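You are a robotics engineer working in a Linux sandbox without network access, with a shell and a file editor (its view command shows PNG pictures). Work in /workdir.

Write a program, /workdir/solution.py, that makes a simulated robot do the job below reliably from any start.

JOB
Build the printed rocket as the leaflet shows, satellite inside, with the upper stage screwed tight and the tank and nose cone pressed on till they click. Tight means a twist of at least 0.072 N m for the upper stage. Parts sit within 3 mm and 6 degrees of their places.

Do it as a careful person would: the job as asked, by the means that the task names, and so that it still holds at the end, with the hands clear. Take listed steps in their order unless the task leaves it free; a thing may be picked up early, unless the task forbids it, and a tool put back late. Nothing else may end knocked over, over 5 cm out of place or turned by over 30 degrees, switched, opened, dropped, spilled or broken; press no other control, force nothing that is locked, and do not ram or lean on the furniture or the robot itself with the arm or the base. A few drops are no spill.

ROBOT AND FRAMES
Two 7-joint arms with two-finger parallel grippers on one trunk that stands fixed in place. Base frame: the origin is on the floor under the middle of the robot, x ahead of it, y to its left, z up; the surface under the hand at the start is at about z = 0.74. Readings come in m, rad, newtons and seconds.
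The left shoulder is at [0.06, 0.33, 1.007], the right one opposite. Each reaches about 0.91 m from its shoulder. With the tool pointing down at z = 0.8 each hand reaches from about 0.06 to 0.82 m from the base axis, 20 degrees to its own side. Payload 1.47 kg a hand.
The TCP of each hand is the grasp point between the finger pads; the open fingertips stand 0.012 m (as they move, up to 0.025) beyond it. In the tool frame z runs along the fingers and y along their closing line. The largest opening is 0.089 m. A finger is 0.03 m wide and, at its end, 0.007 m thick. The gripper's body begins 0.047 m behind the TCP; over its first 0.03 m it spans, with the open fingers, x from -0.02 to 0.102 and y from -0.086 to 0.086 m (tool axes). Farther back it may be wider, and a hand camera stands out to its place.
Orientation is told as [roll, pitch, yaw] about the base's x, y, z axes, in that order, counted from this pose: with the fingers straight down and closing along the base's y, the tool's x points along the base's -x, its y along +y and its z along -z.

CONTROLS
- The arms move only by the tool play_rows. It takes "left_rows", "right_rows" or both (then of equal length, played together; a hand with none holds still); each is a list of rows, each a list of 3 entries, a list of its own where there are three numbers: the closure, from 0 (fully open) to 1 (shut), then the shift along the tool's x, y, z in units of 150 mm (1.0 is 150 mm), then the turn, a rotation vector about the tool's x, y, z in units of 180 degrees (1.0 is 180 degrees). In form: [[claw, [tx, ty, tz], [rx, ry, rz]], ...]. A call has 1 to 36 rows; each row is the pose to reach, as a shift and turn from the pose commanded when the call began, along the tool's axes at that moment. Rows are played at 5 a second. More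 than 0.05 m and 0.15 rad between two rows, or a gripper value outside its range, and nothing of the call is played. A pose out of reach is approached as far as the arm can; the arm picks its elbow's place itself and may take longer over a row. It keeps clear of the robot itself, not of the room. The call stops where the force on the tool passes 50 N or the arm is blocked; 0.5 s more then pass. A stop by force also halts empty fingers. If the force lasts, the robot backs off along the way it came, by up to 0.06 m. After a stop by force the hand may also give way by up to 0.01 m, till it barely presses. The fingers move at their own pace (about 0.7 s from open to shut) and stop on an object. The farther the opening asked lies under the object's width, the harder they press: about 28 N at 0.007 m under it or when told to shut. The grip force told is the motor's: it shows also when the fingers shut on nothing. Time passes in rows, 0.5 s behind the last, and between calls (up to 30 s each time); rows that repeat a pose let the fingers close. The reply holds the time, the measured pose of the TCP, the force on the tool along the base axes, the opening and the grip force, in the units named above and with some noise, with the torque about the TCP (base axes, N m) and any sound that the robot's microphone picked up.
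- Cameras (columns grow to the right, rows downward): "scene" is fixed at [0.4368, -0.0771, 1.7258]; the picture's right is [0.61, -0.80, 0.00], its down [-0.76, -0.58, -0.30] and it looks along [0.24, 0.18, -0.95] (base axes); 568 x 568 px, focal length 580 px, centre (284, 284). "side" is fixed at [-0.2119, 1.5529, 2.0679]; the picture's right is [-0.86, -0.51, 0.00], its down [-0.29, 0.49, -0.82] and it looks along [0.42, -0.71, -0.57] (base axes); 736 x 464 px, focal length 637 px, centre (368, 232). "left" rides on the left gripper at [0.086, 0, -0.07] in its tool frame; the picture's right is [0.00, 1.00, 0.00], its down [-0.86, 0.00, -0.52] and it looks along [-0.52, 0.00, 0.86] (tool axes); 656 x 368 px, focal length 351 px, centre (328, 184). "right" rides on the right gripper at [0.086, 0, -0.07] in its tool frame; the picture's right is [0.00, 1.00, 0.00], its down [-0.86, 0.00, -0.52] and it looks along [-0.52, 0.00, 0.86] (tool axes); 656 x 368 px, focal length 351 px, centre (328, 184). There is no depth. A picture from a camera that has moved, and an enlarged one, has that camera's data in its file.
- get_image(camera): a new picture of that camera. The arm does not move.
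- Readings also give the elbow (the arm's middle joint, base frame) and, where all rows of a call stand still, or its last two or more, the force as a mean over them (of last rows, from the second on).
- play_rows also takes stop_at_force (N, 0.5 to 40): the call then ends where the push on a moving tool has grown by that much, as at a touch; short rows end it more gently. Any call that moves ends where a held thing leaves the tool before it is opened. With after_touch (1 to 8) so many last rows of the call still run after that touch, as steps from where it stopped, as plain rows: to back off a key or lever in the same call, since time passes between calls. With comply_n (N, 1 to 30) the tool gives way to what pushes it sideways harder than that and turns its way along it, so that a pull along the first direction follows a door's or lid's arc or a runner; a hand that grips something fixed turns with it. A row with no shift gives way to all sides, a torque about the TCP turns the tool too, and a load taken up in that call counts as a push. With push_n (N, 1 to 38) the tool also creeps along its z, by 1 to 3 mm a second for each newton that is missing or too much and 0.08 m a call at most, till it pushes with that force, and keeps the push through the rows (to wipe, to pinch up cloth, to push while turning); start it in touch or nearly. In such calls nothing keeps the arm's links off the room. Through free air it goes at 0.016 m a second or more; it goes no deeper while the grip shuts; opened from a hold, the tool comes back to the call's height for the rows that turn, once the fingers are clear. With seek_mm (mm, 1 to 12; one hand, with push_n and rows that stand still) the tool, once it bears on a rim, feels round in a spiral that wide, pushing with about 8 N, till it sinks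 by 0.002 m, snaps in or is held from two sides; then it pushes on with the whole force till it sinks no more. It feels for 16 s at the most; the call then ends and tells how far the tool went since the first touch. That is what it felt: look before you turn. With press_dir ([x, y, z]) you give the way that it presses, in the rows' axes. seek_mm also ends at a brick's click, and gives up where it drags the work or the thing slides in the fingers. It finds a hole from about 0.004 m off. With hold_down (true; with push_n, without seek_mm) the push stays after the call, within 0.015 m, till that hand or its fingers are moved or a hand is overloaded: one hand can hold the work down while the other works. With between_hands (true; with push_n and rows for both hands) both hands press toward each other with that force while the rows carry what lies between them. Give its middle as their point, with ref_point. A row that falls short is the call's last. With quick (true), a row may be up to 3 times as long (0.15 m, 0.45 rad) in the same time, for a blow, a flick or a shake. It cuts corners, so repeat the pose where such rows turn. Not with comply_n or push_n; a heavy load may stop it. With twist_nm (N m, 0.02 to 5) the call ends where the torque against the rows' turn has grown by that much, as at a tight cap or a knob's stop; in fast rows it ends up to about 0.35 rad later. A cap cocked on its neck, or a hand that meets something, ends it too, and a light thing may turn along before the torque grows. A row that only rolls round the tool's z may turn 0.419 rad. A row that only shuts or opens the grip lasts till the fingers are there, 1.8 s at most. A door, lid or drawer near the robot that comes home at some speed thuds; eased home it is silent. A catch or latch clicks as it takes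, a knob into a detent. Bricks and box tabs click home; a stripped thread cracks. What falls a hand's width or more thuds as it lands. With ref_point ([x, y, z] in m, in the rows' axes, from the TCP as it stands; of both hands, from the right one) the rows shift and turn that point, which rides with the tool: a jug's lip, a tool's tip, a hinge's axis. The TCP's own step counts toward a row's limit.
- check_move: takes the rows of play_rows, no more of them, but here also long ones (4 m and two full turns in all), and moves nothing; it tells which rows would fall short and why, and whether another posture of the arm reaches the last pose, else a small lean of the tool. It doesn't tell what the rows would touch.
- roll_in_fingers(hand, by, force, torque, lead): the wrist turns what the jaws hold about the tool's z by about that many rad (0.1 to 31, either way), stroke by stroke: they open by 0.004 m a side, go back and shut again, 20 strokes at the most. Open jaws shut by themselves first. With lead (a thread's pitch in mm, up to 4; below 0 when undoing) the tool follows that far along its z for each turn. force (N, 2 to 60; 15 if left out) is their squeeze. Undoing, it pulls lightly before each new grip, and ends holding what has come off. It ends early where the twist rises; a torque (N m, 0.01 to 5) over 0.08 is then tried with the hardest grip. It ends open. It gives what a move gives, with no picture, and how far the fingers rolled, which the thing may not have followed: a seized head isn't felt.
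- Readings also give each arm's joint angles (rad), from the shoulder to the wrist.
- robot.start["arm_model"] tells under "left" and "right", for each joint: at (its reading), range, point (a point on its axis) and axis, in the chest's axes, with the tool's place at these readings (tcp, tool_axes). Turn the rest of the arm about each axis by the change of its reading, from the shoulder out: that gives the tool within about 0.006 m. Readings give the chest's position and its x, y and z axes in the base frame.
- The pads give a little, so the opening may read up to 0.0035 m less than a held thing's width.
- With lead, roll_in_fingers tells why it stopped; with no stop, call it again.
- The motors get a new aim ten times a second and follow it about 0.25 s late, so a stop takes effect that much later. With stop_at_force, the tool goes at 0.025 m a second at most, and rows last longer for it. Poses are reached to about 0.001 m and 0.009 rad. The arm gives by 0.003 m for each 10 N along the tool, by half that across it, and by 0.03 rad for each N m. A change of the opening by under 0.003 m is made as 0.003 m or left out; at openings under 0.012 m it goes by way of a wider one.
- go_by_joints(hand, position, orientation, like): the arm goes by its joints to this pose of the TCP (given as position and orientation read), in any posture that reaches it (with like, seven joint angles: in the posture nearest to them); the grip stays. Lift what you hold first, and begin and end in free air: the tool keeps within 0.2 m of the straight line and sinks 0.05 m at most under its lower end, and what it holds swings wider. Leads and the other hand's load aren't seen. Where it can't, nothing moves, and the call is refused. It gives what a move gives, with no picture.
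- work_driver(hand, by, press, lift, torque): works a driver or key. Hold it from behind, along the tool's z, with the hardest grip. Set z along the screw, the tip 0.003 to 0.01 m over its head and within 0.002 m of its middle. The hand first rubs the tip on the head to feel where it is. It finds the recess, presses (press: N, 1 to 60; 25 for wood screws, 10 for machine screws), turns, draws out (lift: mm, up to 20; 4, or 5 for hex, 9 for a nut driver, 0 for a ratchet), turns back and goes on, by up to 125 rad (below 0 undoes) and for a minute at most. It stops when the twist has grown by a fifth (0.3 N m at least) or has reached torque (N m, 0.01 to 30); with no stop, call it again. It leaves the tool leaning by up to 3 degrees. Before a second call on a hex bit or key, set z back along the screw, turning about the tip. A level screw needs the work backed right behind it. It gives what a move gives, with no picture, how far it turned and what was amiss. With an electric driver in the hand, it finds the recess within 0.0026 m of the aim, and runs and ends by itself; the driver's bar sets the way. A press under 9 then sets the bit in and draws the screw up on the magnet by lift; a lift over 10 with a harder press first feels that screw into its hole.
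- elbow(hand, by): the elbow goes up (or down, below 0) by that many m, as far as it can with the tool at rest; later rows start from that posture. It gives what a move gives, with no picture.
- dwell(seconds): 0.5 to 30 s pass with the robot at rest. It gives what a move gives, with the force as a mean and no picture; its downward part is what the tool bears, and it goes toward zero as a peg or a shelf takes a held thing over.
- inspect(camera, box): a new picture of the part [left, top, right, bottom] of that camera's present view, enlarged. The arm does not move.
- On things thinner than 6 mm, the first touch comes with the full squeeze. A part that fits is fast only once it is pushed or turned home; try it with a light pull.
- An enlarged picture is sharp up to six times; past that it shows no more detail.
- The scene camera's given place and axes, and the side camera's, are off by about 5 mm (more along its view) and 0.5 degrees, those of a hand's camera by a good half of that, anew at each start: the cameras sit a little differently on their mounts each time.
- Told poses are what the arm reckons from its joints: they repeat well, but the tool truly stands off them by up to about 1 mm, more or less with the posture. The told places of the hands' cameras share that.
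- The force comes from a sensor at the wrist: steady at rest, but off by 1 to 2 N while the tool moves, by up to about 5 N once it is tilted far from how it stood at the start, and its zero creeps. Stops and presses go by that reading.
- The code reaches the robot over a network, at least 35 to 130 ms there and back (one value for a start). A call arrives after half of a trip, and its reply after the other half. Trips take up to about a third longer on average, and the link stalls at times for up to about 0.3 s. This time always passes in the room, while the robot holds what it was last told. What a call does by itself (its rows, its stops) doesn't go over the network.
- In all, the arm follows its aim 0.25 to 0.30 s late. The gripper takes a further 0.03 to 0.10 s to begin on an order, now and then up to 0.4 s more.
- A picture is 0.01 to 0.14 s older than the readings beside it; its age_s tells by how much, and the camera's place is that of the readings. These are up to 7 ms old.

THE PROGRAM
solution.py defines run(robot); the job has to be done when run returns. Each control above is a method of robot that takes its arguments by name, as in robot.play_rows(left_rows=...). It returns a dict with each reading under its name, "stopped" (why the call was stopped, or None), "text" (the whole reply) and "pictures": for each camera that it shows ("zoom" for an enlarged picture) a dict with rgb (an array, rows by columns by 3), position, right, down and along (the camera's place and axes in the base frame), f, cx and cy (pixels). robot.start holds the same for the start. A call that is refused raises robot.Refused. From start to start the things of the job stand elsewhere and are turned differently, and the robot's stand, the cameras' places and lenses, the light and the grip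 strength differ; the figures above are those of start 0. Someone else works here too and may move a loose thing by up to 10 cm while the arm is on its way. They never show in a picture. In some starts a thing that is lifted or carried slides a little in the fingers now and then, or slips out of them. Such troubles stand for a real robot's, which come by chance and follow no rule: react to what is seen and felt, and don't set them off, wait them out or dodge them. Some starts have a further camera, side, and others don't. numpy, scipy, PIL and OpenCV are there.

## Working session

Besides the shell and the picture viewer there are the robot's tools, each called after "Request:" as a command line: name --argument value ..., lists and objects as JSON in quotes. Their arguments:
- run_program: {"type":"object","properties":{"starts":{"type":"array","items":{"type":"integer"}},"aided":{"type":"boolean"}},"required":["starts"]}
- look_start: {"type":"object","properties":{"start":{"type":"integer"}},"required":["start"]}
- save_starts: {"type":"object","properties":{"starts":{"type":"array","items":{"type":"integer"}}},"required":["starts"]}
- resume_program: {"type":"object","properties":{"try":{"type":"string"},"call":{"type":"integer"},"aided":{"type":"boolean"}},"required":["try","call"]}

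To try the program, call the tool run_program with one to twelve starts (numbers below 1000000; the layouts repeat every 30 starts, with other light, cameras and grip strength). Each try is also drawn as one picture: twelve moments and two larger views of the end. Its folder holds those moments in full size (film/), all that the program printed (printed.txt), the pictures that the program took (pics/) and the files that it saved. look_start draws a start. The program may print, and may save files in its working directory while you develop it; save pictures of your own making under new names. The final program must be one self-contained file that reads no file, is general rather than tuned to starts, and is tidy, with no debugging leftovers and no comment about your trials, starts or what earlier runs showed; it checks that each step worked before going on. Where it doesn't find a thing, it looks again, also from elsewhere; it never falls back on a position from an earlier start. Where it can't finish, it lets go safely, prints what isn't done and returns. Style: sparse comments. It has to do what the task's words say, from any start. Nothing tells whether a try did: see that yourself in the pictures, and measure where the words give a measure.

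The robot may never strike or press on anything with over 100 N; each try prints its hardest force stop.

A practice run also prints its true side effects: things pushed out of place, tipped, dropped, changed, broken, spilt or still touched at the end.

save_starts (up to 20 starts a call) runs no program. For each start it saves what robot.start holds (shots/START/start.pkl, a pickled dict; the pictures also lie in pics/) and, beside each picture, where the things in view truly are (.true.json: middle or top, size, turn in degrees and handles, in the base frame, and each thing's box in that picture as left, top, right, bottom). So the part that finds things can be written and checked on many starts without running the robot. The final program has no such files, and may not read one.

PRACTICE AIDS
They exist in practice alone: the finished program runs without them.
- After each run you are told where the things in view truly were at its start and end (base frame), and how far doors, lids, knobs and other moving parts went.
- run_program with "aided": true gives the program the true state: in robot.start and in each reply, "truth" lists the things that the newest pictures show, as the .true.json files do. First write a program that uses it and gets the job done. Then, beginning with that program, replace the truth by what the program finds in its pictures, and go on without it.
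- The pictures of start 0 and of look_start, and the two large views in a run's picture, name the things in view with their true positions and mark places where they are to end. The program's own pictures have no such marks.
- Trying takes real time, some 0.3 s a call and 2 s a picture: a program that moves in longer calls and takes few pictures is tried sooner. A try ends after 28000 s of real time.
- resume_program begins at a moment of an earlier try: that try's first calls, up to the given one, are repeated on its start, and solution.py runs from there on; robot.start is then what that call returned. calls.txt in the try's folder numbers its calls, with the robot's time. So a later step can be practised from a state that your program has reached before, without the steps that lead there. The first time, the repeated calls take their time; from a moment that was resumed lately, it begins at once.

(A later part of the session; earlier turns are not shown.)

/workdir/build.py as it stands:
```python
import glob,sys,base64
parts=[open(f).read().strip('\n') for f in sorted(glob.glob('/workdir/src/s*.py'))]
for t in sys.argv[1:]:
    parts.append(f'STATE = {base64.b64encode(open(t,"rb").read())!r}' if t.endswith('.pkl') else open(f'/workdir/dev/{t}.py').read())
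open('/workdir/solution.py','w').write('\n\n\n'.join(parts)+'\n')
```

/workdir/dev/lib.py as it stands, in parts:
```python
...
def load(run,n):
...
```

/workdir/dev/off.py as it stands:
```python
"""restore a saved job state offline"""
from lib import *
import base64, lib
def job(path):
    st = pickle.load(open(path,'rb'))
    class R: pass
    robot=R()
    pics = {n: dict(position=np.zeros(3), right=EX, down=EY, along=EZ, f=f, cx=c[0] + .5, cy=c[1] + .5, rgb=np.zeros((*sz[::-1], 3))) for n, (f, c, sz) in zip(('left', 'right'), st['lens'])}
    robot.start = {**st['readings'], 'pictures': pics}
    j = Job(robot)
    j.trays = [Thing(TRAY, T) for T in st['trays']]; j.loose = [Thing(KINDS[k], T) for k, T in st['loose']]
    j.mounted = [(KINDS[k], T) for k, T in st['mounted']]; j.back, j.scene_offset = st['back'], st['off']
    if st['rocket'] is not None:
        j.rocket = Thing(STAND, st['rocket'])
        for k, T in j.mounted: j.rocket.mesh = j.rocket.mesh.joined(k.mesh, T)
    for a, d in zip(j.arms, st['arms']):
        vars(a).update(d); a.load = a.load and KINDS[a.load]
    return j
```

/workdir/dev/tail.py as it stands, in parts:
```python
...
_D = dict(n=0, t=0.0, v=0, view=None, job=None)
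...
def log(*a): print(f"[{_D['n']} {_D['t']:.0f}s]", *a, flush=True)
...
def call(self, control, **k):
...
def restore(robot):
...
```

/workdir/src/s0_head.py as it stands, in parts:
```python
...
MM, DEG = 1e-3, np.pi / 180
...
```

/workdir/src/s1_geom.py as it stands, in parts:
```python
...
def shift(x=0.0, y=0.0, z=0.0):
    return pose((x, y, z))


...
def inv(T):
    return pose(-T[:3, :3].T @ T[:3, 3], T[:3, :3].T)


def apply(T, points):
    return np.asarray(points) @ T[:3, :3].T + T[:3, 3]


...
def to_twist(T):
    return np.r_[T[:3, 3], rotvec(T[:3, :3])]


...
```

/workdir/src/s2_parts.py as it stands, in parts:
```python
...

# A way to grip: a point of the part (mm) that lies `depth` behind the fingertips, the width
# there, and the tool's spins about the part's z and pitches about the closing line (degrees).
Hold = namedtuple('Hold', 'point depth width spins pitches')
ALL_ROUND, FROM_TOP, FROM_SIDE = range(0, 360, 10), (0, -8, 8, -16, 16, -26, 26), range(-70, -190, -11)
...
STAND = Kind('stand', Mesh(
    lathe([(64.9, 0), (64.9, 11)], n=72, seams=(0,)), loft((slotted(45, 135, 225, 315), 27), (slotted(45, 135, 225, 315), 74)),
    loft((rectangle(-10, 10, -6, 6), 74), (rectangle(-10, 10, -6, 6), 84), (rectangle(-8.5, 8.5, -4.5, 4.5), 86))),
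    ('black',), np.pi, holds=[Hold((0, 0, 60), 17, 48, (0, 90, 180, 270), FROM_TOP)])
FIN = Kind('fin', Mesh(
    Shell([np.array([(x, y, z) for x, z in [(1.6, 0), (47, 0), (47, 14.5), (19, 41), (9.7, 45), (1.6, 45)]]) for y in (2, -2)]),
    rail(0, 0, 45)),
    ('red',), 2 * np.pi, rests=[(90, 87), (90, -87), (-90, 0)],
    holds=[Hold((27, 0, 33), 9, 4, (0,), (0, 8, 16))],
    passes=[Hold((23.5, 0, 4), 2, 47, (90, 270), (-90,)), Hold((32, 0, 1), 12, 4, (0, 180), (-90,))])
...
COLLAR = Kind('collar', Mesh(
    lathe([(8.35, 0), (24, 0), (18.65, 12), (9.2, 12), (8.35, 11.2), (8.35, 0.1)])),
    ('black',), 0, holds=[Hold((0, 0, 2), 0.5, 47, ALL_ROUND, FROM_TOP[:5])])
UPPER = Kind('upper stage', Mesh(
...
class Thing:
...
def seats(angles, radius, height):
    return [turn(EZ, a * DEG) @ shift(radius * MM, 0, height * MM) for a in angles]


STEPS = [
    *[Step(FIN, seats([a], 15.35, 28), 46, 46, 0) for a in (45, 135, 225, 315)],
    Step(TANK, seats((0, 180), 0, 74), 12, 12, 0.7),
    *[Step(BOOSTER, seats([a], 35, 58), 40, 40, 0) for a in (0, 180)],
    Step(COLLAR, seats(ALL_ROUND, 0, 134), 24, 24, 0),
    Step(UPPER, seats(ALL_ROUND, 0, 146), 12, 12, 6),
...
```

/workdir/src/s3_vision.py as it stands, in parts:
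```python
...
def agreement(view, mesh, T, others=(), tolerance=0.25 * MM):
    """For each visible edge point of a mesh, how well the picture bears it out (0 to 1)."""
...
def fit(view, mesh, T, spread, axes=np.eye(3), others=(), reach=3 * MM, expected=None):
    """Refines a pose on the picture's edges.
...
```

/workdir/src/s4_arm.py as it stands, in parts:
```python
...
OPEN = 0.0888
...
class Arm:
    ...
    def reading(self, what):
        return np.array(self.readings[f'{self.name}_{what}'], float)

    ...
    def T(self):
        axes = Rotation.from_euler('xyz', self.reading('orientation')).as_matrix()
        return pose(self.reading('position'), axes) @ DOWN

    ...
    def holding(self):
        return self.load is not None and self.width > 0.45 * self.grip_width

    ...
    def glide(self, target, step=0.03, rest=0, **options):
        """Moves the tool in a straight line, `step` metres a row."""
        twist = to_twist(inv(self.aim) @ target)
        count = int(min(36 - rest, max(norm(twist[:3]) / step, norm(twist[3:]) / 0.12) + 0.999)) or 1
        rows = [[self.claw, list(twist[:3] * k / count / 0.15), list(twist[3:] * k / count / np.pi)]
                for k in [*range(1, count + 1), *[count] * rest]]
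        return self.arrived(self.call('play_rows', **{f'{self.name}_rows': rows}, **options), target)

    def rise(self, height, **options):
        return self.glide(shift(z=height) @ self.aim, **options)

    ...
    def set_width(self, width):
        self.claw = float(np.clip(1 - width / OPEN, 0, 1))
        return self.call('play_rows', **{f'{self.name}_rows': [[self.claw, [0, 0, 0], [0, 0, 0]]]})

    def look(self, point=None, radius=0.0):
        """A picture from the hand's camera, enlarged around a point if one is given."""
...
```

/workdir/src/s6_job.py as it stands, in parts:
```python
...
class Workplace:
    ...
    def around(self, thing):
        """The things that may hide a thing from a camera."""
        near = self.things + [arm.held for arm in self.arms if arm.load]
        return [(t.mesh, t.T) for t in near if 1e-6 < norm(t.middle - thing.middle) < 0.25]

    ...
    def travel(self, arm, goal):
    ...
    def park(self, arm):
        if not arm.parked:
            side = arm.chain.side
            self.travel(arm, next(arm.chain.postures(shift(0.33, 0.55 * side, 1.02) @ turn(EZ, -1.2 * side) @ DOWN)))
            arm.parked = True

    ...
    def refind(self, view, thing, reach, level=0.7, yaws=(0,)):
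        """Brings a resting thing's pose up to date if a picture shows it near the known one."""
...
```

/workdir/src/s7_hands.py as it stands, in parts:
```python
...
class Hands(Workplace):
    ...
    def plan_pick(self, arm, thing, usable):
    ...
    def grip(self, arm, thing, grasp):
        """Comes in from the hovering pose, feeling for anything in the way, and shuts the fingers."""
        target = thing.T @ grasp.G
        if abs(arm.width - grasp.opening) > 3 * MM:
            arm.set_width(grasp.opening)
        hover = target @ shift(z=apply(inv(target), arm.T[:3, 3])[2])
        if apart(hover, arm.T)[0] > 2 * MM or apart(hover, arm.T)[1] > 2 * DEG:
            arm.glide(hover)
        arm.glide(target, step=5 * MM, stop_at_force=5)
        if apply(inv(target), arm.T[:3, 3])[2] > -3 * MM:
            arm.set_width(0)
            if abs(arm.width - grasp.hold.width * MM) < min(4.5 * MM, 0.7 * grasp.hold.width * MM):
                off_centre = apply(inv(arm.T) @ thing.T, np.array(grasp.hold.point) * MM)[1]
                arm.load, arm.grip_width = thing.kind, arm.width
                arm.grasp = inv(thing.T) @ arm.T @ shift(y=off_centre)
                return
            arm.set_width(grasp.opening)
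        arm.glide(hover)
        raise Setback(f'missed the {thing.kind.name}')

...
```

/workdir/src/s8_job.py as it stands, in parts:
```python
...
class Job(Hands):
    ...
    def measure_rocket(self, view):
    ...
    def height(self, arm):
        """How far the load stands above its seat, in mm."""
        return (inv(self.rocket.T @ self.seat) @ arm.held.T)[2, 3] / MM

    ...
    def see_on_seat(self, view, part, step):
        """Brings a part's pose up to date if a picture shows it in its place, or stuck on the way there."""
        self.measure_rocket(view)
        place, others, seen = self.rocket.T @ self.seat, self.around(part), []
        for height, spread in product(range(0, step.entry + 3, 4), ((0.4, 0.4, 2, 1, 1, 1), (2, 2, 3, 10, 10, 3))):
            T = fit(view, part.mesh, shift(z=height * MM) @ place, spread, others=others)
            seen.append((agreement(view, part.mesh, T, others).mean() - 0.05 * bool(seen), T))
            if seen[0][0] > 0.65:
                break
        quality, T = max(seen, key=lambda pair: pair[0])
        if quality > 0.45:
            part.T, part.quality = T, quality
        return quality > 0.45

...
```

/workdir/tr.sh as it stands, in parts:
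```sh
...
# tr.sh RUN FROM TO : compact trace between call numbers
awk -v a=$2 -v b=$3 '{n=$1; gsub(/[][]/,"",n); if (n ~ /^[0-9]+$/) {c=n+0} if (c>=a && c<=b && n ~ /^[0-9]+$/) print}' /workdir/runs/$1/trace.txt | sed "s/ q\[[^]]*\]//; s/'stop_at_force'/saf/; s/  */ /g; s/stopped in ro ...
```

Request:
resume_program --try "021_start1" --call 180

```text
start 1: the program ran to its end; ended at 609 s after 149 calls; force stops 0; side effects: none; picture: runs/022_start1/film.png
truly, at the start (base frame, m): rocket stand middle [0.655, -0.097, 0.783], turned -131.0 degrees; rocket fin middle [0.563, 0.167, 0.766], turned -90.0 degrees; rocket fin middle [0.647, 0.167, 0.766], turned -90.0 degrees; rocket fin middle [0.563, 0.077, 0.766], turned -90.0 degrees; rocket fin middle [0.647, 0.077, 0.766], turned -90.0 degrees; rocket booster middle [0.7, 0.17, 0.785], turned 0.0 degrees; rocket booster middle [0.7, 0.08, 0.785], turned 0.0 degrees; rocket collar middle [0.691, -0.363, 0.75], turned -90.0 degrees; model satellite middle [0.541, -0.315, 0.756], turned -90.0 degrees; fuel tank middle [0.672, -0.291, 0.768], turned 19.0 degrees; upper stage middle [0.586, -0.319, 0.764], turned 1.0 degrees; nose cone middle [0.634, -0.389, 0.762], turned 6.0 degrees; fin tray middle [0.625, 0.125, 0.748], turned -90.0 degrees; rocket section tray middle [0.625, -0.315, 0.747], turned -90.0 degrees
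truly, at the end (base frame, m): rocket stand middle [0.385, 0.001, 0.783], turned -137.0 degrees; rocket fin middle [0.346, 0.002, 0.79], turned 178.0 degrees; rocket fin middle [0.424, -0.001, 0.79], turned -2.0 degrees; rocket fin middle [0.386, 0.039, 0.79], turned 88.0 degrees; rocket fin middle [0.384, -0.038, 0.79], turned -90.0 degrees; rocket booster middle [0.363, -0.02, 0.839], turned -137.0 degrees; rocket booster middle [0.407, 0.021, 0.839], turned 43.0 degrees; rocket collar middle [0.697, -0.361, 0.75], turned -82.0 degrees; model satellite middle [0.548, -0.317, 0.756], turned -90.0 degrees; fuel tank middle [0.385, 0.001, 0.856], turned -137.0 degrees; upper stage middle [0.593, -0.321, 0.764], turned 1.0 degrees; nose cone middle [0.64, -0.388, 0.762], turned 32.0 degrees; rocket section tray middle [0.633, -0.318, 0.747], turned -90.0 degrees; rocket leaflet middle [0.872, -0.116, 0.873], turned -91.0 degrees; teal t-shirt middle [0.757, -0.652, 0.788], its own corners (two of the hem, then the upper outer ends) [[0.663, -0.66, 0.747], [0.768, -0.633, 0.746], [0.677, -0.781, 0.756], [0.688, -0.592, 0.745]], the middle of its top edge [0.868, -0.684, 0.749], 12% lying open; wash basket middle [0.765, -0.675, 0.782], turned -90.0 degrees
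[193 406s] 0 0 0  z 768.6 769.6 F 0.1 0.8 w 44.1 42.4 42.4 g 22.1
[201 418s] 0 0 0  z 768.7 771.4 F -0.1 3.7 w 42.4 40.7 40.7 g 22.8
[209 431s] 0 0 0  z 768.5 769.0 F 0.3 0.3 w 44.3 44.1 44.1 g 26.3
[217 443s] 1 0 0  z 769.8 773.1 F -0.2 6.1 w 41.2 39.7 39.7 g 23.3
[225 454s] 1 0 0  z 769.7 773.6 F -0.1 5.6 w 41.2 39.3 38.9 g 26.5
[233 467s] 1 0 0  z 768.8 771.3 F -0.1 2.9 w 42.4 42.4 42.4 g 25.0
[241 478s] -1 0 0  z 768.3 769.0 F 0.0 2.4 w 44.3 43.7 43.7 g 26.2
[249 491s] -1 0 0  z 767.5 769.0 F 0.0 2.6 w 44.3 44.1 44.1 g 25.3
[257 503s] -1 0 0  z 768.2 770.7 F 0.0 3.7 w 43.3 42.0 42.0 g 24.3
[265 514s] 0 0.044 0  z 768.8 769.0 F -0.3 -0.3 w 44.7 44.7 44.7 g 1.6
[273 526s] 0 0.044 0  z 769.0 769.2 F -0.2 0.3 w 44.3 44.3 44.3 g 2.0
[281 537s] 0 0.044 0  z 768.7 768.9 F -0.1 0.1 w 44.3 44.3 44.3 g 0.5
[289 549s] -2 0 0  z 766.5 768.4 F -0.3 2.3 w 44.7 44.3 44.3 g 26.4
[297 561s] -2 0 0  z 767.2 768.2 F -0.2 2.5 w 45.1 44.1 44.1 g 25.3
[305 573s] 2 0 0  z 770.5 774.5 F -0.2 5.3 w 40.3 38.9 38.9 g 22.9
[313 584s] 2 0 0  z 770.6 774.1 F -0.3 3.6 w 40.3 38.9 38.9 g 22.5
[321 597s] 0 0 8  z 769.0 770.1 F -0.3 3.4 w 43.7 43.7 43.7 g 26.7
[329 609s] 0 0 8  z 768.8 769.9 F -0.2 2.3 w 44.1 43.3 42.8 g 24.5
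```

```bash
cd /workdir; cat > dev/xc.py <<'E'
def run(robot):
    j, m = restore(robot)
    thing = [t for t in j.loose if t.kind is COLLAR][0]
    arm = j.arms[1]
    j.park(j.arms[0])
    arm, grasp, q = j.plan_pick(arm, thing, lambda *a: True)
    arm.set_width(grasp.opening); j.travel(arm, q); j.refind(arm.look(), thing, .03)
    for dz, squeeze, pitch in [(-1,.043,0)]*2+[(-1,.042,0)]*2+[(-1,.041,0)]*2+[(-1,.040,0)]*2+[(0,.042,0)]*2+[(-2,.042,0)]*2+[(1,.041,0)]*2+[(-3,.042,0)]*2:
        T0 = thing.T @ grasp.G
        arm.glide(T0 @ shift(z=-.04))
        j.refind(arm.look(), thing, .01)
        T0 = thing.T @ grasp.G
        target = shift(z=dz*MM) @ T0
        r = arm.glide(target, step=5*MM, stop_at_force=5); z0 = arm.T[2,3]; f0 = arm.reading('ft_force')[2]
        arm.set_width(squeeze); w1, z1, f1, g1 = arm.width, arm.T[2,3], arm.reading('ft_force')[2], arm.reading('grip_force')
        arm.rise(.03, step=30*MM); w2 = arm.width
        arm.call('play_rows', right_rows=[[arm.claw,[0,0,z],[0,0,0]] for z in (-.3,0,-.3,0)]+[[arm.claw,[x,0,0],[0,0,0]] for x in (-.2,0,-.2,0)])
        w3 = arm.width; g = arm.reading('grip_force')
        arm.rise(-.03, step=5*MM, stop_at_force=3)
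        arm.set_width(.056)
        log(dz, squeeze, pitch, 'stop' if r['stopped'] else '', f'z {z0*1e3:.1f} {z1*1e3:.1f} F {f0:.1f} {f1:.1f} w {w1*1e3:.1f} {w2*1e3:.1f} {w3*1e3:.1f} g {g1} {g}')
E
python3 build.py runs/021_start1/s180.pkl tail xc
```

```text
(no output)
```

Request:
resume_program --try "021_start1" --call 180

```text
start 1: the program ran to its end; ended at 584 s after 133 calls; force stops 0; side effects: none; picture: runs/023_start1/film.png
truly, at the start (base frame, m): rocket stand middle [0.655, -0.097, 0.783], turned -131.0 degrees; rocket fin middle [0.563, 0.167, 0.766], turned -90.0 degrees; rocket fin middle [0.647, 0.167, 0.766], turned -90.0 degrees; rocket fin middle [0.563, 0.077, 0.766], turned -90.0 degrees; rocket fin middle [0.647, 0.077, 0.766], turned -90.0 degrees; rocket booster middle [0.7, 0.17, 0.785], turned 0.0 degrees; rocket booster middle [0.7, 0.08, 0.785], turned 0.0 degrees; rocket collar middle [0.691, -0.363, 0.75], turned -90.0 degrees; model satellite middle [0.541, -0.315, 0.756], turned -90.0 degrees; fuel tank middle [0.672, -0.291, 0.768], turned 19.0 degrees; upper stage middle [0.586, -0.319, 0.764], turned 1.0 degrees; nose cone middle [0.634, -0.389, 0.762], turned 6.0 degrees; fin tray middle [0.625, 0.125, 0.748], turned -90.0 degrees; rocket section tray middle [0.625, -0.315, 0.747], turned -90.0 degrees
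truly, at the end (base frame, m): rocket stand middle [0.385, 0.001, 0.783], turned -137.0 degrees; rocket fin middle [0.346, 0.002, 0.79], turned 178.0 degrees; rocket fin middle [0.424, -0.001, 0.79], turned -2.0 degrees; rocket fin middle [0.386, 0.039, 0.79], turned 88.0 degrees; rocket fin middle [0.384, -0.038, 0.79], turned -90.0 degrees; rocket booster middle [0.363, -0.02, 0.839], turned -137.0 degrees; rocket booster middle [0.407, 0.021, 0.839], turned 43.0 degrees; rocket collar middle [0.695, -0.362, 0.75], turned -101.0 degrees; model satellite middle [0.544, -0.319, 0.756], turned -89.0 degrees; fuel tank middle [0.385, 0.001, 0.856], turned -137.0 degrees; upper stage middle [0.589, -0.322, 0.764], turned 1.0 degrees; nose cone middle [0.636, -0.389, 0.762], turned 21.0 degrees; rocket section tray middle [0.628, -0.317, 0.747], turned -89.0 degrees; teal t-shirt middle [0.757, -0.652, 0.788], its own corners (two of the hem, then the upper outer ends) [[0.663, -0.66, 0.747], [0.768, -0.633, 0.746], [0.677, -0.781, 0.756], [0.688, -0.592, 0.745]], the middle of its top edge [0.868, -0.684, 0.749], 12% lying open; rocket leaflet middle [0.872, -0.116, 0.873], turned -91.0 degrees; wash basket middle [0.765, -0.675, 0.782], turned -90.0 degrees
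[193 408s] -1 0.043 0  z 767.2 767.4 F -0.1 0.1 w 46.0 46.0 46.0 g 8.4 7.7
[201 420s] -1 0.043 0  z 767.9 767.9 F 0.3 0.0 w 46.0 46.0 46.0 g 8.3 8.3
[209 433s] -1 0.042 0  z 767.9 768.2 F 0.1 0.0 w 46.0 46.0 46.0 g 10.1 10.4
[217 447s] -1 0.042 0  z 768.8 769.1 F 0.0 0.5 w 45.1 45.1 45.1 g 6.2 6.3
[225 459s] -1 0.041 0  z 767.7 767.9 F -0.2 0.5 w 46.0 46.0 46.0 g 13.1 12.6
[233 472s] -1 0.041 0  z 767.8 768.6 F -0.2 0.1 w 45.1 45.1 45.1 g 10.9 11.2
[241 483s] -1 0.04 0  z 767.9 767.7 F 0.0 0.7 w 46.0 46.0 46.0 g 15.7 15.8
[249 494s] -1 0.04 0  z 767.9 767.6 F 0.0 0.0 w 45.6 45.6 45.6 g 16.1 16.4
[257 504s] 0 0.042 0  z 768.6 768.6 F -0.2 0.0 w 44.3 44.3 44.3 g 6.2 6.5
[265 515s] 0 0.042 0  z 768.9 769.0 F -0.3 -0.2 w 44.3 44.3 44.3 g 5.3 5.5
[273 526s] -2 0.042 0  z 766.0 767.8 F -0.3 2.0 w 45.1 45.1 45.1 g 7.0 7.6
[281 538s] -2 0.042 0  z 766.3 767.4 F -0.2 2.5 w 45.6 45.6 45.6 g 9.2 8.9
[289 549s] 1 0.041 0  z 769.6 769.5 F -0.1 -0.3 w 44.3 44.3 44.3 g 7.3 8.1
[297 560s] 1 0.041 0  z 769.3 769.1 F -0.1 0.3 w 44.7 44.7 44.7 g 8.6 7.9
[305 573s] -3 0.042 0  z 765.8 767.5 F 1.1 3.4 w 46.4 46.4 46.4 g 10.6 10.3
[311 581s]     play_rows stopped in row 3 (right hand): the held thing left the tool; the commanded pose is now the measured one []
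[313 584s] -3 0.042 0  z 766.1 767.5 F -0.2 3.6 w 46.0 46.0 41.2 g 10.9 0.1
```

```bash
cd /workdir; python3 - <<'E'
p='/workdir/src/s2_parts.py'; s=open(p).read()
s=s.replace('''# A way to grip: a point of the part (mm) that lies `depth` behind the fingertips, the width
# there, and the tool's spins about the part's z and pitches about the closing line (degrees).
Hold = namedtuple('Hold', 'point depth width spins pitches')''','''# A way to grip: a point of the part (mm) that lies `depth` behind the fingertips, the width there,
# the tool's spins about the part's z and pitches about the closing line (degrees), and the opening
# to ask for: a hard grip would ride up a tapered part.
Hold = namedtuple('Hold', 'point depth width spins pitches shut', defaults=(0,))''')
s=s.replace("holds=[Hold((0, 0, 2), 0.5, 47, ALL_ROUND, FROM_TOP[:5])])","holds=[Hold((0, 0, 2), 1.4, 46, ALL_ROUND, FROM_TOP[:5], shut=40.5)])")
open(p,'w').write(s)
p='/workdir/src/s4_arm.py'; s=open(p).read()
s=s.replace("return self.load is not None and self.width > 0.45 * self.grip_width","return self.load is not None and self.width > max(0.45 * self.grip_width, (1 - self.claw) * OPEN + 1.5 * MM)")
open(p,'w').write(s)
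p='/workdir/src/s7_hands.py'; s=open(p).read()
s=s.replace("            arm.set_width(0)\n","            arm.set_width(grasp.hold.shut * MM)\n")
open(p,'w').write(s)
E
cd dev; cat > t_seat.py <<'E'
from off import *
run='021_start1'
import glob
for n,sn in ((47,31),(76,47),(94,76),(97,76),(114,97),(117,97)):
    j=job(f'../runs/{run}/s{sn:03d}.pkl'); v=load(run,n); step=STEPS[len(j.mounted)]
    j.rocket.T=[t for t in v.things if t.kind is STAND][0].T; j.seat=step.seats[0]; j.measure_rocket(v)
    place=j.rocket.T@j.seat; part=Thing(FIN,place); oth=j.around(part)
    out=[]
    for sp in ((.4,.4,2,1,1,1),(.8,.8,2,1,1,2.5),(1,1.5,2,1.5,1.5,4)):
        T=fit(v,FIN.mesh,place,sp,others=oth); e=inv(place)@T
        out.append(f'{agreement(v,FIN.mesh,T,oth).mean():.2f} {np.round((apply(e,FIN.mesh.middle)-FIN.mesh.middle)*1e3,1)} {np.round(to_twist(e)[3:]/DEG,1)}')
    print(n,*out,sep=' | ')
E
python3 t_seat.py
```

```text
47 | 0.60 [0.  0.3 0.6] [-0.4  0.1  0.6] | 0.60 [0.  0.4 0.6] [-0.3  0.1  0.7] | 0.60 [0.1 0.3 0.7] [-0.3  0.4  0.7]
76 | 0.65 [-0.   0.2  0.5] [-0.2  0.2  0.7] | 0.65 [-0.1  0.2  0.6] [-0.2  0.2  0.9] | 0.63 [-0.5  0.2  0.2] [-0.5 -1.4  1.1]
94 | 0.56 [-0.2  0.9  0. ] [0.9 0.3 1.8] | 0.56 [-0.3  0.9  0.3] [0.8 0.4 1.9] | 0.57 [-0.4  0.9  0.6] [1.  0.5 1.8]
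97 | 0.80 [-0.2  0.3 -1.5] [0.9 0.5 2. ] | 0.81 [-0.4  0.5 -0.6] [0.7 0.7 2.2] | 0.81 [-0.5  0.7 -0. ] [0.7 0.9 2.2]
114 | 0.53 [-0.1 -0.3  0.8] [ 0.6 -0.2 -0.8] | 0.54 [-0.2 -0.7  1.2] [-0.1 -0.  -1.5] | 0.54 [-0.2 -0.7  1.2] [-0.1 -0.  -1.4]
117 | 0.80 [ 0.  -0.6  1.3] [-0.1  0.5 -1.3] | 0.80 [-0.1 -0.7  0.7] [ 0.   0.3 -1.4] | 0.81 [-0.2 -0.7  0.6] [ 0.   0.3 -1.4]
```

```bash
cd /workdir; sed -i 's/((0.4, 0.4, 2, 1, 1, 1), (2, 2, 3, 10, 10, 3))/((0.7, 0.7, 1.5, 1, 1, 2.5), (2, 2, 3, 10, 10, 3))/' src/s8_job.py; python3 - <<'E'
p='/workdir/dev/tail.py'; s=open(p).read()
s+='''
_cs = Job.correct_scene
def correct_scene(self, e): log('scene error', e*1e3); _cs(self, e)
Job.correct_scene = correct_scene
_ins = Job.insert
def insert(self, arm, step):
    _ins(self, arm, step); _D['h'].append(f'-> {self.height(arm):.1f}')
Job.insert = insert
'''
open(p,'w').write(s)
E
python3 build.py tail
```

```text
(no output)
```

Request:
run_program --starts '[2,25,53]'

```text
start 2: the program ran to its end; ended at 510 s after 226 calls; force stops 0; side effects: none; picture: runs/024_start2/film.png
truly, at the start (base frame, m): rocket stand middle [0.675, 0.047, 0.783], turned 86.0 degrees; rocket fin middle [0.564, 0.307, 0.766], turned -90.0 degrees; rocket fin middle [0.648, 0.307, 0.766], turned -90.0 degrees; rocket fin middle [0.564, 0.217, 0.766], turned -90.0 degrees; rocket fin middle [0.648, 0.217, 0.766], turned -90.0 degrees; rocket booster middle [0.701, 0.311, 0.785], turned 0.0 degrees; rocket booster middle [0.701, 0.221, 0.785], turned 0.0 degrees; rocket collar middle [0.679, -0.214, 0.75], turned -88.0 degrees; model satellite middle [0.527, -0.17, 0.756], turned -88.0 degrees; fuel tank middle [0.672, -0.118, 0.786], turned -83.0 degrees;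 upper stage middle [0.59, -0.116, 0.764], turned -88.0 degrees; nose cone middle [0.593, -0.185, 0.762], turned 158.0 degrees; fin tray middle [0.626, 0.266, 0.748], turned -90.0 degrees; rocket section tray middle [0.611, -0.168, 0.747], turned -88.0 degrees
truly, at the end (base frame, m): rocket stand middle [0.392, -0.003, 0.783], turned 42.0 degrees; rocket fin middle [0.394, 0.035, 0.79], turned 87.0 degrees; rocket fin middle [0.353, -0.001, 0.79], turned 177.0 degrees; rocket fin middle [0.39, -0.042, 0.79], turned -93.0 degrees; rocket fin middle [0.43, -0.005, 0.79], turned -3.0 degrees; rocket booster middle [0.414, 0.017, 0.839], turned 42.0 degrees; rocket booster middle [0.369, -0.023, 0.839], turned -138.0 degrees; rocket collar middle [0.392, -0.003, 0.88], turned -64.0 degrees; model satellite middle [0.392, -0.003, 0.93], turned -42.0 degrees; fuel tank middle [0.392, -0.003, 0.856], turned -138.0 degrees; upper stage middle [0.392, -0.003, 0.906], turned -88.0 degrees; nose cone middle [0.392, -0.003, 0.948], turned 145.0 degrees
[3 11s] detect 1.4s tra0.79 tra0.68
[3 11s] detect 0.3s sta0.83
[4 11s] detect 6.7s fin0.78 fin0.75 fin0.73 fin0.71 boo0.77 boo0.72
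[5 11s] detect 1.9s tan0.85 nos0.89 sat0.82 upp0.67 col0.75
[7 25s] scene error [-2.22  4.85 -1.79]
[24 55s] mount [ 0.92 -0.8  -2.66] [-0.07 -0.04 -0.04] [392.5  -2.6 740.3][   0.1    0.  -135. ] [392.3  -2.5 739.6][  -0.    -0.1 -134.9] [392.4  -2.8 740.1][   0.    -0.1 -134.9]
[31 70s] mount [-1.53  4.31  0.98] [-0.32 -0.04  0.  ] [392.4  -1.5 739.7][   0.    -0.  -134.6] [392.3  -1.6 740. ][   0.     0.  -134.6] [392.2  -1.5 740.3][  -0.    -0.  -134.7]
[34 75s] scene error [ 0.07 -0.02 -0.51]
[49 100s] seat fin True 0.64 [-1.21 -0.27  0.49] 4.2
[49 100s] MOUNTED fin -0.3 -> -0.3
[62 127s] seat fin True 0.66 [-2.67  0.33 10.04] 3.0
[65 136s] seat fin True 0.73 [-0.23  0.53  0.33] 0.2
[65 136s] MOUNTED fin 1.2 -> 1.2
[79 163s] seat fin True 0.62 [-0.06 -0.11  0.46] 0.4
[79 163s] MOUNTED fin -0.1 -> -0.1
[94 190s] seat fin True 0.72 [-2.45  0.11  8.32] 2.8
[97 197s] seat fin True 0.84 [-0.28  0.17 -0.06] 0.6
[97 197s] MOUNTED fin 0.2 -> 0.2
[111 231s]     play_rows stopped in row 16 (right hand): the force on the tool changed by as much as was asked; the commanded pose now lies on the row's line, as far along as  ['heard: snap']
[114 233s] seat tank True 0.85 [ 0.04 -0.31  0.05] 0.2
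[114 233s] MOUNTED tank 0.7 -> 0.7
[131 270s] seat booster True 0.81 [ 0.1   0.06 -0.24] 0.7
[131 270s] MOUNTED booster -0.4 -> -0.4
[145 299s] seat booster True 0.75 [ 0.07 -0.1  -0.37] 0.8
[145 299s] MOUNTED booster -0.3 -> -0.3
[161 335s] seat collar True 0.69 [-0.02 -0.54  0.85] 1.0
[161 335s] MOUNTED collar -0.1 -> -0.1
[175 416s]     roll_in_fingers the twist at the wrist rose to the torque asked for ['fingers rolled: 12.217', 'strokes: 6', 'stopped: the twist at the wrist rose to the torque asked for']
[177 417s] seat upper stage True 0.77 [ 0.14 -0.21  0.32] 0.1
[177 417s] MOUNTED upper stage 5.3 -> 5.3
[194 446s] seat satellite True 0.89 [ 0.36 -0.11  0.86] 0.2
[194 446s] MOUNTED satellite 6.2 -> -0.4
[212 482s] passed nose cone [-0.  -0.3 34.6][-180.    -0.2  -90. ]
[221 502s]     play_rows stopped in row 14 (left hand): the force on the tool changed by as much as was asked; the commanded pose now lies on the row's line, as far along as t ['heard: snap']
[224 504s] seat nose cone True 0.91 [-0.12  0.08 -0.21] 0.2
[224 504s] MOUNTED nose cone 1.6 -> 1.6
The rocket is built.

start 25: the program ran to its end; ended at 489 s after 222 calls; force stops 0; side effects: none; picture: runs/024_start25/film.png
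truly, at the start (base frame, m): rocket stand middle [0.578, -0.101, 0.783], turned -169.0 degrees; rocket fin middle [0.569, 0.174, 0.766], turned -95.0 degrees; rocket fin middle [0.653, 0.166, 0.766], turned -95.0 degrees; rocket fin middle [0.561, 0.084, 0.766], turned -95.0 degrees; rocket fin middle [0.644, 0.077, 0.766], turned -95.0 degrees; rocket booster middle [0.706, 0.165, 0.785], turned -5.0 degrees; rocket booster middle [0.698, 0.076, 0.785], turned -5.0 degrees; rocket collar middle [0.681, -0.348, 0.75], turned 134.0 degrees; model satellite middle [0.541, -0.315, 0.756], turned -90.0 degrees; fuel tank middle [0.687, -0.267, 0.786], turned -85.0 degrees; upper stage middle [0.601, -0.308, 0.764], turned 40.0 degrees; nose cone middle [0.605, -0.367, 0.773], turned -90.0 degrees; rocket section tray middle [0.625, -0.315, 0.747], turned -90.0 degrees; fin tray middle [0.627, 0.127, 0.748], turned -95.0 degrees
truly, at the end (base frame, m): rocket stand middle [0.392, -0.001, 0.783], turned -137.0 degrees; rocket fin middle [0.354, 0.0, 0.79], turned 178.0 degrees; rocket fin middle [0.431, -0.002, 0.79], turned -2.0 degrees; rocket fin middle [0.394, 0.038, 0.79], turned 88.0 degrees; rocket fin middle [0.391, -0.04, 0.79], turned -92.0 degrees; rocket booster middle [0.37, -0.021, 0.839], turned -138.0 degrees; rocket booster middle [0.415, 0.019, 0.839], turned 42.0 degrees; rocket collar middle [0.393, -0.001, 0.88], turned -103.0 degrees; model satellite middle [0.392, -0.001, 0.93], turned -85.0 degrees; fuel tank middle [0.392, -0.001, 0.856], turned 42.0 degrees; upper stage middle [0.392, -0.001, 0.906], turned 62.0 degrees; nose cone middle [0.392, -0.001, 0.948], turned -6.0 degrees
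[3 10s] detect 0.9s tra0.64 tra0.53
[3 10s] detect 0.3s sta0.80
[4 10s] detect 7.6s fin0.87 fin0.78 fin0.78 fin0.73 boo0.71 boo0.69
[5 10s] detect 2.5s tan0.90 nos0.53 sat0.88 upp0.75 col0.78
[7 25s] scene error [ 7.4  -5.56 -4.8 ]
[26 54s] mount [ 0.32 -0.87  1.23] [-0.01  0.04  0.02] [391.4  -0.5 739.7][-0.1  0.  45.2] [391.2  -0.8 740. ][-0.   0.  45.1] [391.1  -0.4 740.4][ 0.   0.1 45.1]
[33 69s] mount [ 2.2  -0.13  4.3 ] [-0.04 -0.19 -0.16] [391.2   0.2 740.3][-0.2  0.  45.1] [390.9   0.5 739.6][ 0.   0.1 45.1] [390.9   0.2 740.1][-0.   0.1 45.1]
[36 74s] scene error [-1.77  1.72 -2.77]
[51 105s] seat fin True 0.62 [-1.89 -0.33  4.24] 0.9
[53 107s] seat fin True 0.66 [-2.72 -0.01 10.39] 2.8
[55 110s] seat fin True 0.80 [-0.   -0.39 -0.46] 0.6
[55 110s] MOUNTED fin 49.7 4.4 -> 4.4
[70 139s] seat fin True 0.61 [-0.9  -0.01  2.03] 0.8
[70 139s] MOUNTED fin 0.2 -> 0.2
[84 166s] seat fin True 0.70 [-2.61  0.24 10.54] 3.3
[87 173s] seat fin True 0.80 [-0.06 -0.02 -0.04] 0.7
[87 173s] MOUNTED fin 12.6 1.3 -> 1.3
[102 205s] seat fin True 0.66 [-3.61  0.37 14.21] 4.5
[104 207s] seat fin True 0.65 [ 0.07 -0.03  0.14] 0.0
[104 207s] MOUNTED fin 2.1 2.2 -> 2.2
[119 246s]     play_rows stopped in row 13 (right hand): the force on the tool changed by as much as was asked; the commanded pose now lies on the row's line, as far along as  ['heard: snap']
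[122 248s] seat tank True 0.83 [ 0.34 -0.02  0.18] 0.2
[122 248s] MOUNTED tank 1.0 -> 1.0
[137 279s] seat booster True 0.78 [ 0.18 -0.11  0.25] 0.3
[137 279s] MOUNTED booster -0.5 -> -0.5
[153 311s] seat booster True 0.72 [ 0.22 -0.68 -0.24] 0.4
[153 311s] MOUNTED booster 38.3 -> -1.5
[170 347s] seat collar True 0.83 [-0.27 -0.13  0.24] 0.4
[170 347s] MOUNTED collar 20.9 -> 0.9
[183 419s]     roll_in_fingers the twist at the wrist rose to the torque asked for ['fingers rolled: 12.2', 'strokes: 6', 'stopped: the twist at the wrist rose to the torque asked for']
[185 420s] seat upper stage True 0.79 [0.01 0.18 0.36] 0.2
[185 420s] MOUNTED upper stage 5.4 -> 5.4
[201 447s] seat satellite True 0.80 [0.19 0.39 1.08] 0.6
[201 447s] MOUNTED satellite -0.2 -> -0.2
[217 481s]     play_rows stopped in row 14 (right hand): the force on the tool changed by as much as was asked; the commanded pose now lies on the row's line, as far along as  ['heard: snap']
[220 483s] seat nose cone True 0.82 [-0.2   0.13 -0.47] 0.2
[220 483s] MOUNTED nose cone 1.2 -> 1.2
The rocket is built.

start 53: the program ran to its end; ended at 622 s after 280 calls; force stops 0; side effects: none; picture: runs/024_start53/film.png
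truly, at the start (base frame, m): rocket stand middle [0.638, 0.055, 0.783], turned -14.0 degrees; rocket fin middle [0.663, 0.316, 0.766], turned -90.0 degrees; rocket fin middle [0.747, 0.316, 0.766], turned -90.0 degrees; rocket fin middle [0.663, 0.226, 0.766], turned -90.0 degrees; rocket fin middle [0.747, 0.226, 0.766], turned -90.0 degrees; rocket booster middle [0.8, 0.32, 0.785], turned 0.0 degrees; rocket booster middle [0.8, 0.23, 0.785], turned 0.0 degrees; rocket collar middle [0.753, -0.216, 0.75], turned 111.0 degrees; model satellite middle [0.625, -0.169, 0.756], turned -90.0 degrees; fuel tank middle [0.755, -0.14, 0.768], turned -7.0 degrees; upper stage middle [0.689, -0.117, 0.764], turned -90.0 degrees; nose cone middle [0.673, -0.211, 0.762], turned -112.0 degrees; fin tray middle [0.725, 0.275, 0.748], turned -90.0 degrees; rocket section tray middle [0.709, -0.169, 0.747], turned -90.0 degrees
truly, at the end (base frame, m): rocket stand middle [0.466, 0.001, 0.783], turned 44.0 degrees; rocket fin middle [0.466, -0.037, 0.79], turned -91.0 degrees; rocket fin middle [0.505, 0.001, 0.79], turned -1.0 degrees; rocket fin middle [0.467, 0.04, 0.79], turned 89.0 degrees; rocket fin middle [0.427, 0.001, 0.79], turned 179.0 degrees; rocket booster middle [0.444, -0.019, 0.839], turned -137.0 degrees; rocket booster middle [0.488, 0.022, 0.839], turned 43.0 degrees; rocket collar middle [0.466, 0.002, 0.88], turned 138.0 degrees; model satellite middle [0.466, 0.002, 0.93], turned -89.0 degrees; fuel tank middle [0.466, 0.001, 0.856], turned -137.0 degrees; upper stage middle [0.466, 0.001, 0.906], turned -81.0 degrees; nose cone middle [0.466, 0.001, 0.948], turned -135.0 degrees
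 [ 1.27 -0.4   1.51] [ 0.01 -0.05 -0.06] [469.7   1.8 740.1][ 0.   0.  51.6] [469.6   1.5 739.8][ 0.  -0.  51.6] [469.5   1.9 740.1][ 0.  -0.1 51.6]
[34 67s] scene error [-1.46  3.49 -2.68]
[48 94s] seat fin True 0.61 [-0.03 -0.23  0.55] 0.3
[48 94s] MOUNTED fin 0.3 -> 0.3
[63 122s] seat fin True 0.71 [-2.19  0.16  8.24] 2.5
[66 129s] seat fin True 0.80 [-0.03  0.29  0.46] 0.6
[66 129s] MOUNTED fin 0.9 -> 0.9
[89 191s] seat fin True 0.56 [-0.07 -0.32  0.21] 0.4
[89 191s] MOUNTED fin 50.9 4.9 41.5 -> 1.9
[105 241s] seat fin True 0.66 [-3.33  0.18 10.4 ] 3.7
[107 243s] seat fin True 0.71 [-0.06  0.38 -0.32] 0.6
[107 243s] MOUNTED fin 42.0 3.2 -> 3.2
[116 267s] !! go_by_joints was refused: it found no way there; nothing moved
Setback: go_by_joints was refused: it found no way there; nothing moved.
[118 267s] !! go_by_joints was refused: it found no way there; nothing moved
Setback: go_by_joints was refused: it found no way there; nothing moved.
[142 315s] passed tank [ 0.1 -0.4 53.8][180.    0.1 -79.9]
[150 331s]     play_rows stopped in row 14 (left hand): the force on the tool changed by as much as was asked; the commanded pose now lies on the row's line, as far along as t ['heard: snap']
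[153 333s] seat tank True 0.75 [ 0.06 -1.28  0.62] 0.6
[153 333s] MOUNTED tank 1.2 -> 1.2
[168 361s] seat booster True 0.63 [-0.28  1.88 -0.8 ] 4.7
[168 361s] MOUNTED booster 0.1 -> 0.1
[184 393s] seat booster True 0.70 [0.07 0.08 0.06] 0.3
[184 393s] MOUNTED booster -0.2 -> -0.2
[200 426s] seat collar True 0.74 [-0.03 -0.36  0.4 ] 0.2
[200 426s] MOUNTED collar -0.3 -> -0.3
[213 505s]     roll_in_fingers the twist at the wrist rose to the torque asked for ['fingers rolled: 12.357', 'strokes: 6', 'stopped: the twist at the wrist rose to the torque asked for']
[215 506s] seat upper stage True 0.78 [ 0.19 -0.14  0.25] 0.0
[215 506s] MOUNTED upper stage 5.7 -> 5.7
[231 533s] seat satellite True 0.82 [0.28 0.15 1.28] 0.7
[231 533s] MOUNTED satellite 0.5 -> 0.5
[239 548s] !! go_by_joints was refused: it found no way there; nothing moved
Setback: go_by_joints was refused: it found no way there; nothing moved.
[241 548s] !! go_by_joints was refused: it found no way there; nothing moved
Setback: go_by_joints was refused: it found no way there; nothing moved.
[266 593s] passed nose cone [ 0.1 -0.6 35. ][179.8  -0.1 -90.1]
[275 613s]     play_rows  ['heard: snap']
[278 616s] seat nose cone True 0.93 [-0.01  0.12  0.11] 0.5
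[278 616s] MOUNTED nose cone 1.5 -> 1.5
The rocket is built.
```

```bash
cd /workdir; grep -v "^  *[a-z]" runs/024_start53/trace.txt | awk '{n=$1; gsub(/[][]/,"",n); if (n+0>=108 && n+0<=142) print}' | sed "s/'stop_at_force'/saf/; s/  */ /g" | cut -c1-210; grep -n "" runs/024_start53/calls.txt | sed -n 114,120p | cut -c1-400
```

```text
 108 250.6 l go_b [ 329.7 550.4 1019.8][ 0. -0.1 -68.5] w16.1 F[-0.2 -0.3 -0.4] q[-0.68 -0.44 -0.01 2.31 -0. 1.27 1.26] 
 109 251.6 r play [ 330. -549.9 1020. ][ 0.1 -0.2 68.9] w62.0 F[-0.5 -0.1 0. ] q[-0.67 -0.44 -0.01 2.31 0. 1.27 1.26] 
 110 257.0 r go_b [ 731.2 -135.6 831.1][ 0.7 -1.6 -6.7] w62.0 F[-0.8 -0.5 -0.1] q[ 0.27 0.95 0.02 1.01 -0.01 1.15 -2.74] 
[111] refind tank 0.88 moved [-0.51 -2.2 -0.63] 70.1 [ 712.9 -134.9 767.9][-7.2 90.4 0.3]
[111] refind upper stage 0.66 moved [-0.25 -2.09 -1.47] 1.3 [ 688.4 -116.9 744.6][ 0.1 0.2 -2.2]
[111] refind collar 0.80 moved [-1.54 -1.93 -0.09] 1.2 [ 753.4 -216.9 743.4][ 0.1 0. -3.2]
[111] grip tank [ 712.9 -134.9 767.9][-7.2 90.4 0.3] G [-12.9 0. 19.5][ 0. 88. 0.] 62
 112 262.5 r play {saf: 5} [ 732.1 -137.5 780.8][ 0. -1.7 -7.2] w62.0 F[-0.5 0.3 0.1] q[ 0.27 1.02 0.01 1.03 -0.03 1.06 -2.72] 
 113 264.2 r play [ 732.1 -137.7 780.9][ 0. -1.7 -7.2] w47.5 F[-0.2 0.1 -0.1] q[ 0.27 1.02 0.01 1.03 -0.03 1.06 -2.72] 
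 114 266.8 r play {saf: 8} [ 732. -137.4 830.5][ 0. -1.7 -7.2] w47.5 F[-0.5 -0.5 -1. ] q[ 0.27 0.96 0.02 1. -0.03 1.16 -2.72] 
[115] load tank 0.80 slid [ 0.21 -0.33 -0.5 ] [ 0.15 1.74 -0.06]
[117] load tank 0.79 slid [ 0.06 -0.03 -0.19] [ 0.18 -0.07 0.01]
 119 272.7 r go_b [ 459.4 -180.1 818.7][ -0.2 -0.1 -59.8] w47.5 F[-0.5 -0.3 -0.7] q[ 0.37 0.11 -0.01 2.39 -0. 0.65 -1.74] 
 120 273.5 r play [ 459.4 -181.5 797.6][ 0.1 0.2 -60.3] w47.5 F[-0.1 0.2 -0.8] q[ 0.37 0.15 -0.01 2.4 0.01 0.58 -1.74] 
 121 276.5 r play {saf: 3} [ 459.6 -181.1 778.8][ 0.2 0.1 -60.3] w47.5 F[-0.2 -0.1 0.2] q[ 0.36 0.21 -0.01 2.41 0.01 0.52 -1.74] stopped in row 12 (right hand): the force on the tool changed by as much as was a
 122 277.5 r play [ 459.6 -181.1 778.8][ 0.2 0.1 -59.8] w59.6 F[-0.4 0. 0.1] q[ 0.36 0.21 -0.01 2.41 0.01 0.52 -1.75] 
 123 278.5 r play [ 458.9 -181.4 829.2][ 0.3 0.1 -59.8] w59.6 F[ 0. -0.1 0. ] q[ 0.36 0.07 -0. 2.39 0. 0.67 -1.75] 
 124 281.4 r play [ 459. -181.3 828.8][ 0.2 0.1 -59.8] w62.7 F[ 0. 0. -0.2] q[ 0.36 0.08 -0. 2.39 0. 0.67 -1.75] 
 125 282.2 r play [ 460.7 -182.7 829.9][ 0.1 1.7 -60.3] w62.7 F[ 0.1 -0.3 -0.2] q[ 0.35 0.08 -0. 2.38 0.05 0.68 -1.78] 
[126] refind tank 0.86 moved [ 0.55 0.26 -1.56] 71.8 [ 449.7 -163.6 764. ][-60. 90.1 -71.5]
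[126] grip tank [ 449.7 -163.6 764. ][-60. 90.1 -71.5] G [ -4.4 -12.1 19.5][70. 88. -0.] 62
 127 285.0 r play [ 460. -178. 829.7][ -1.6 -1.9 -59.8] w62.7 F[-0.4 -0.2 0.2] q[ 0.38 0.1 0. 2.36 -0.06 0.71 -1.68] 
 128 287.8 r play {saf: 5} [ 459.4 -180.6 776.6][ -1.6 -1.9 -59.8] w62.7 F[-0.5 0.3 0.2] q[ 0.37 0.22 0. 2.39 -0.07 0.56 -1.67] 
 129 289.5 r play [ 459.4 -180.5 776.8][ -1.6 -1.9 -59.9] w47.5 F[-0.4 0.3 0. ] q[ 0.37 0.22 0. 2.39 -0.07 0.56 -1.67] 
 130 290.9 r play {saf: 8} [ 459.4 -180.6 796.7][ -1.6 -1.9 -59.9] w47.5 F[-0.6 -0.6 0. ] q[ 0.36 0.17 0.01 2.38 -0.07 0.61 -1.67] 
[131] load tank 0.83 slid [ 0.22 -0.67 -0.08] [ 0.15 -0.12 -0.6 ]
 132 296.5 r go_b [629.9 0.1 880.3][-108.2 48.9 -153.2] w47.5 F[-0.3 0.2 -0.2] q[0.38 0.5 0.03 1.83 1.32 0.61 0.76] 
[133] load tank 0.76 slid [-1.09 1.18 -0.29] [ 1.45 -0.13 0.04]
 134 299.3 l play [ 329.8 550.4 1019.7][ 0. -0.1 -68.6] w62.5 F[-0.2 -0.1 -0.2] q[-0.68 -0.44 -0.01 2.31 -0. 1.27 1.26] 
 135 302.5 l go_b [606.7 83.4 939.3][108.9 49.4 61.6] w62.5 F[-0.4 -0.3 -0.2] q[ 0.21 0.25 0.04 2.02 1.21 0.74 -0.81] 
[136] grip tank [637.6 -5.7 859.4][108.4 49.9 -32.2] G [ 0. 0. 52.9][180. 0. -80.] 62
 137 304.9 l play [607.5 83.9 938.7][108. 49.9 68. ] w62.5 F[-0.3 -0.3 -0.5] q[ 0.21 0.26 0.04 2.01 1.21 0.76 -0.72] 
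 138 308.5 l play {saf: 5} [625.5 33.6 894.3][108. 49.9 68.1] w62.5 F[-0.2 -0.1 -0.1] q[ 0.31 0.43 0.04 1.9 1.31 0.67 -0.77] 
 139 310.4 l play [625.1 33.7 893.8][108.3 49.9 68. ] w47.5 F[-0.6 -0.4 -0.2] q[ 0.31 0.43 0.04 1.9 1.31 0.66 -0.77] 
 140 311.5 r play [630. 0. 880.3][-108.2 48.9 -153.2] w59.6 F[-0.3 0. 0.1] q[0.38 0.5 0.03 1.83 1.32 0.61 0.76] 
 141 312.5 r play [617.8 -35.8 912.2][-108.3 48.9 -153.2] w59.6 F[-0.4 0.2 -0.3] q[0.34 0.37 0. 1.93 1.27 0.67 0.78] 
 142 314.9 r go_b [ 329.3 -550. 1020.5][-0.2 -0.1 68.9] w59.6 F[-0.6 -0.4 0. ] q[-0.67 -0.45 -0.02 2.31 -0.01 1.27 1.26] 
114:114 266.8 s play_rows
115:115 266.9 s inspect
116:116 268.5 s inspect
117:117 272.7 s go_by_joints
118:118 273.5 s play_rows
119:119 276.5 s play_rows
120:120 277.5 s play_rows
```

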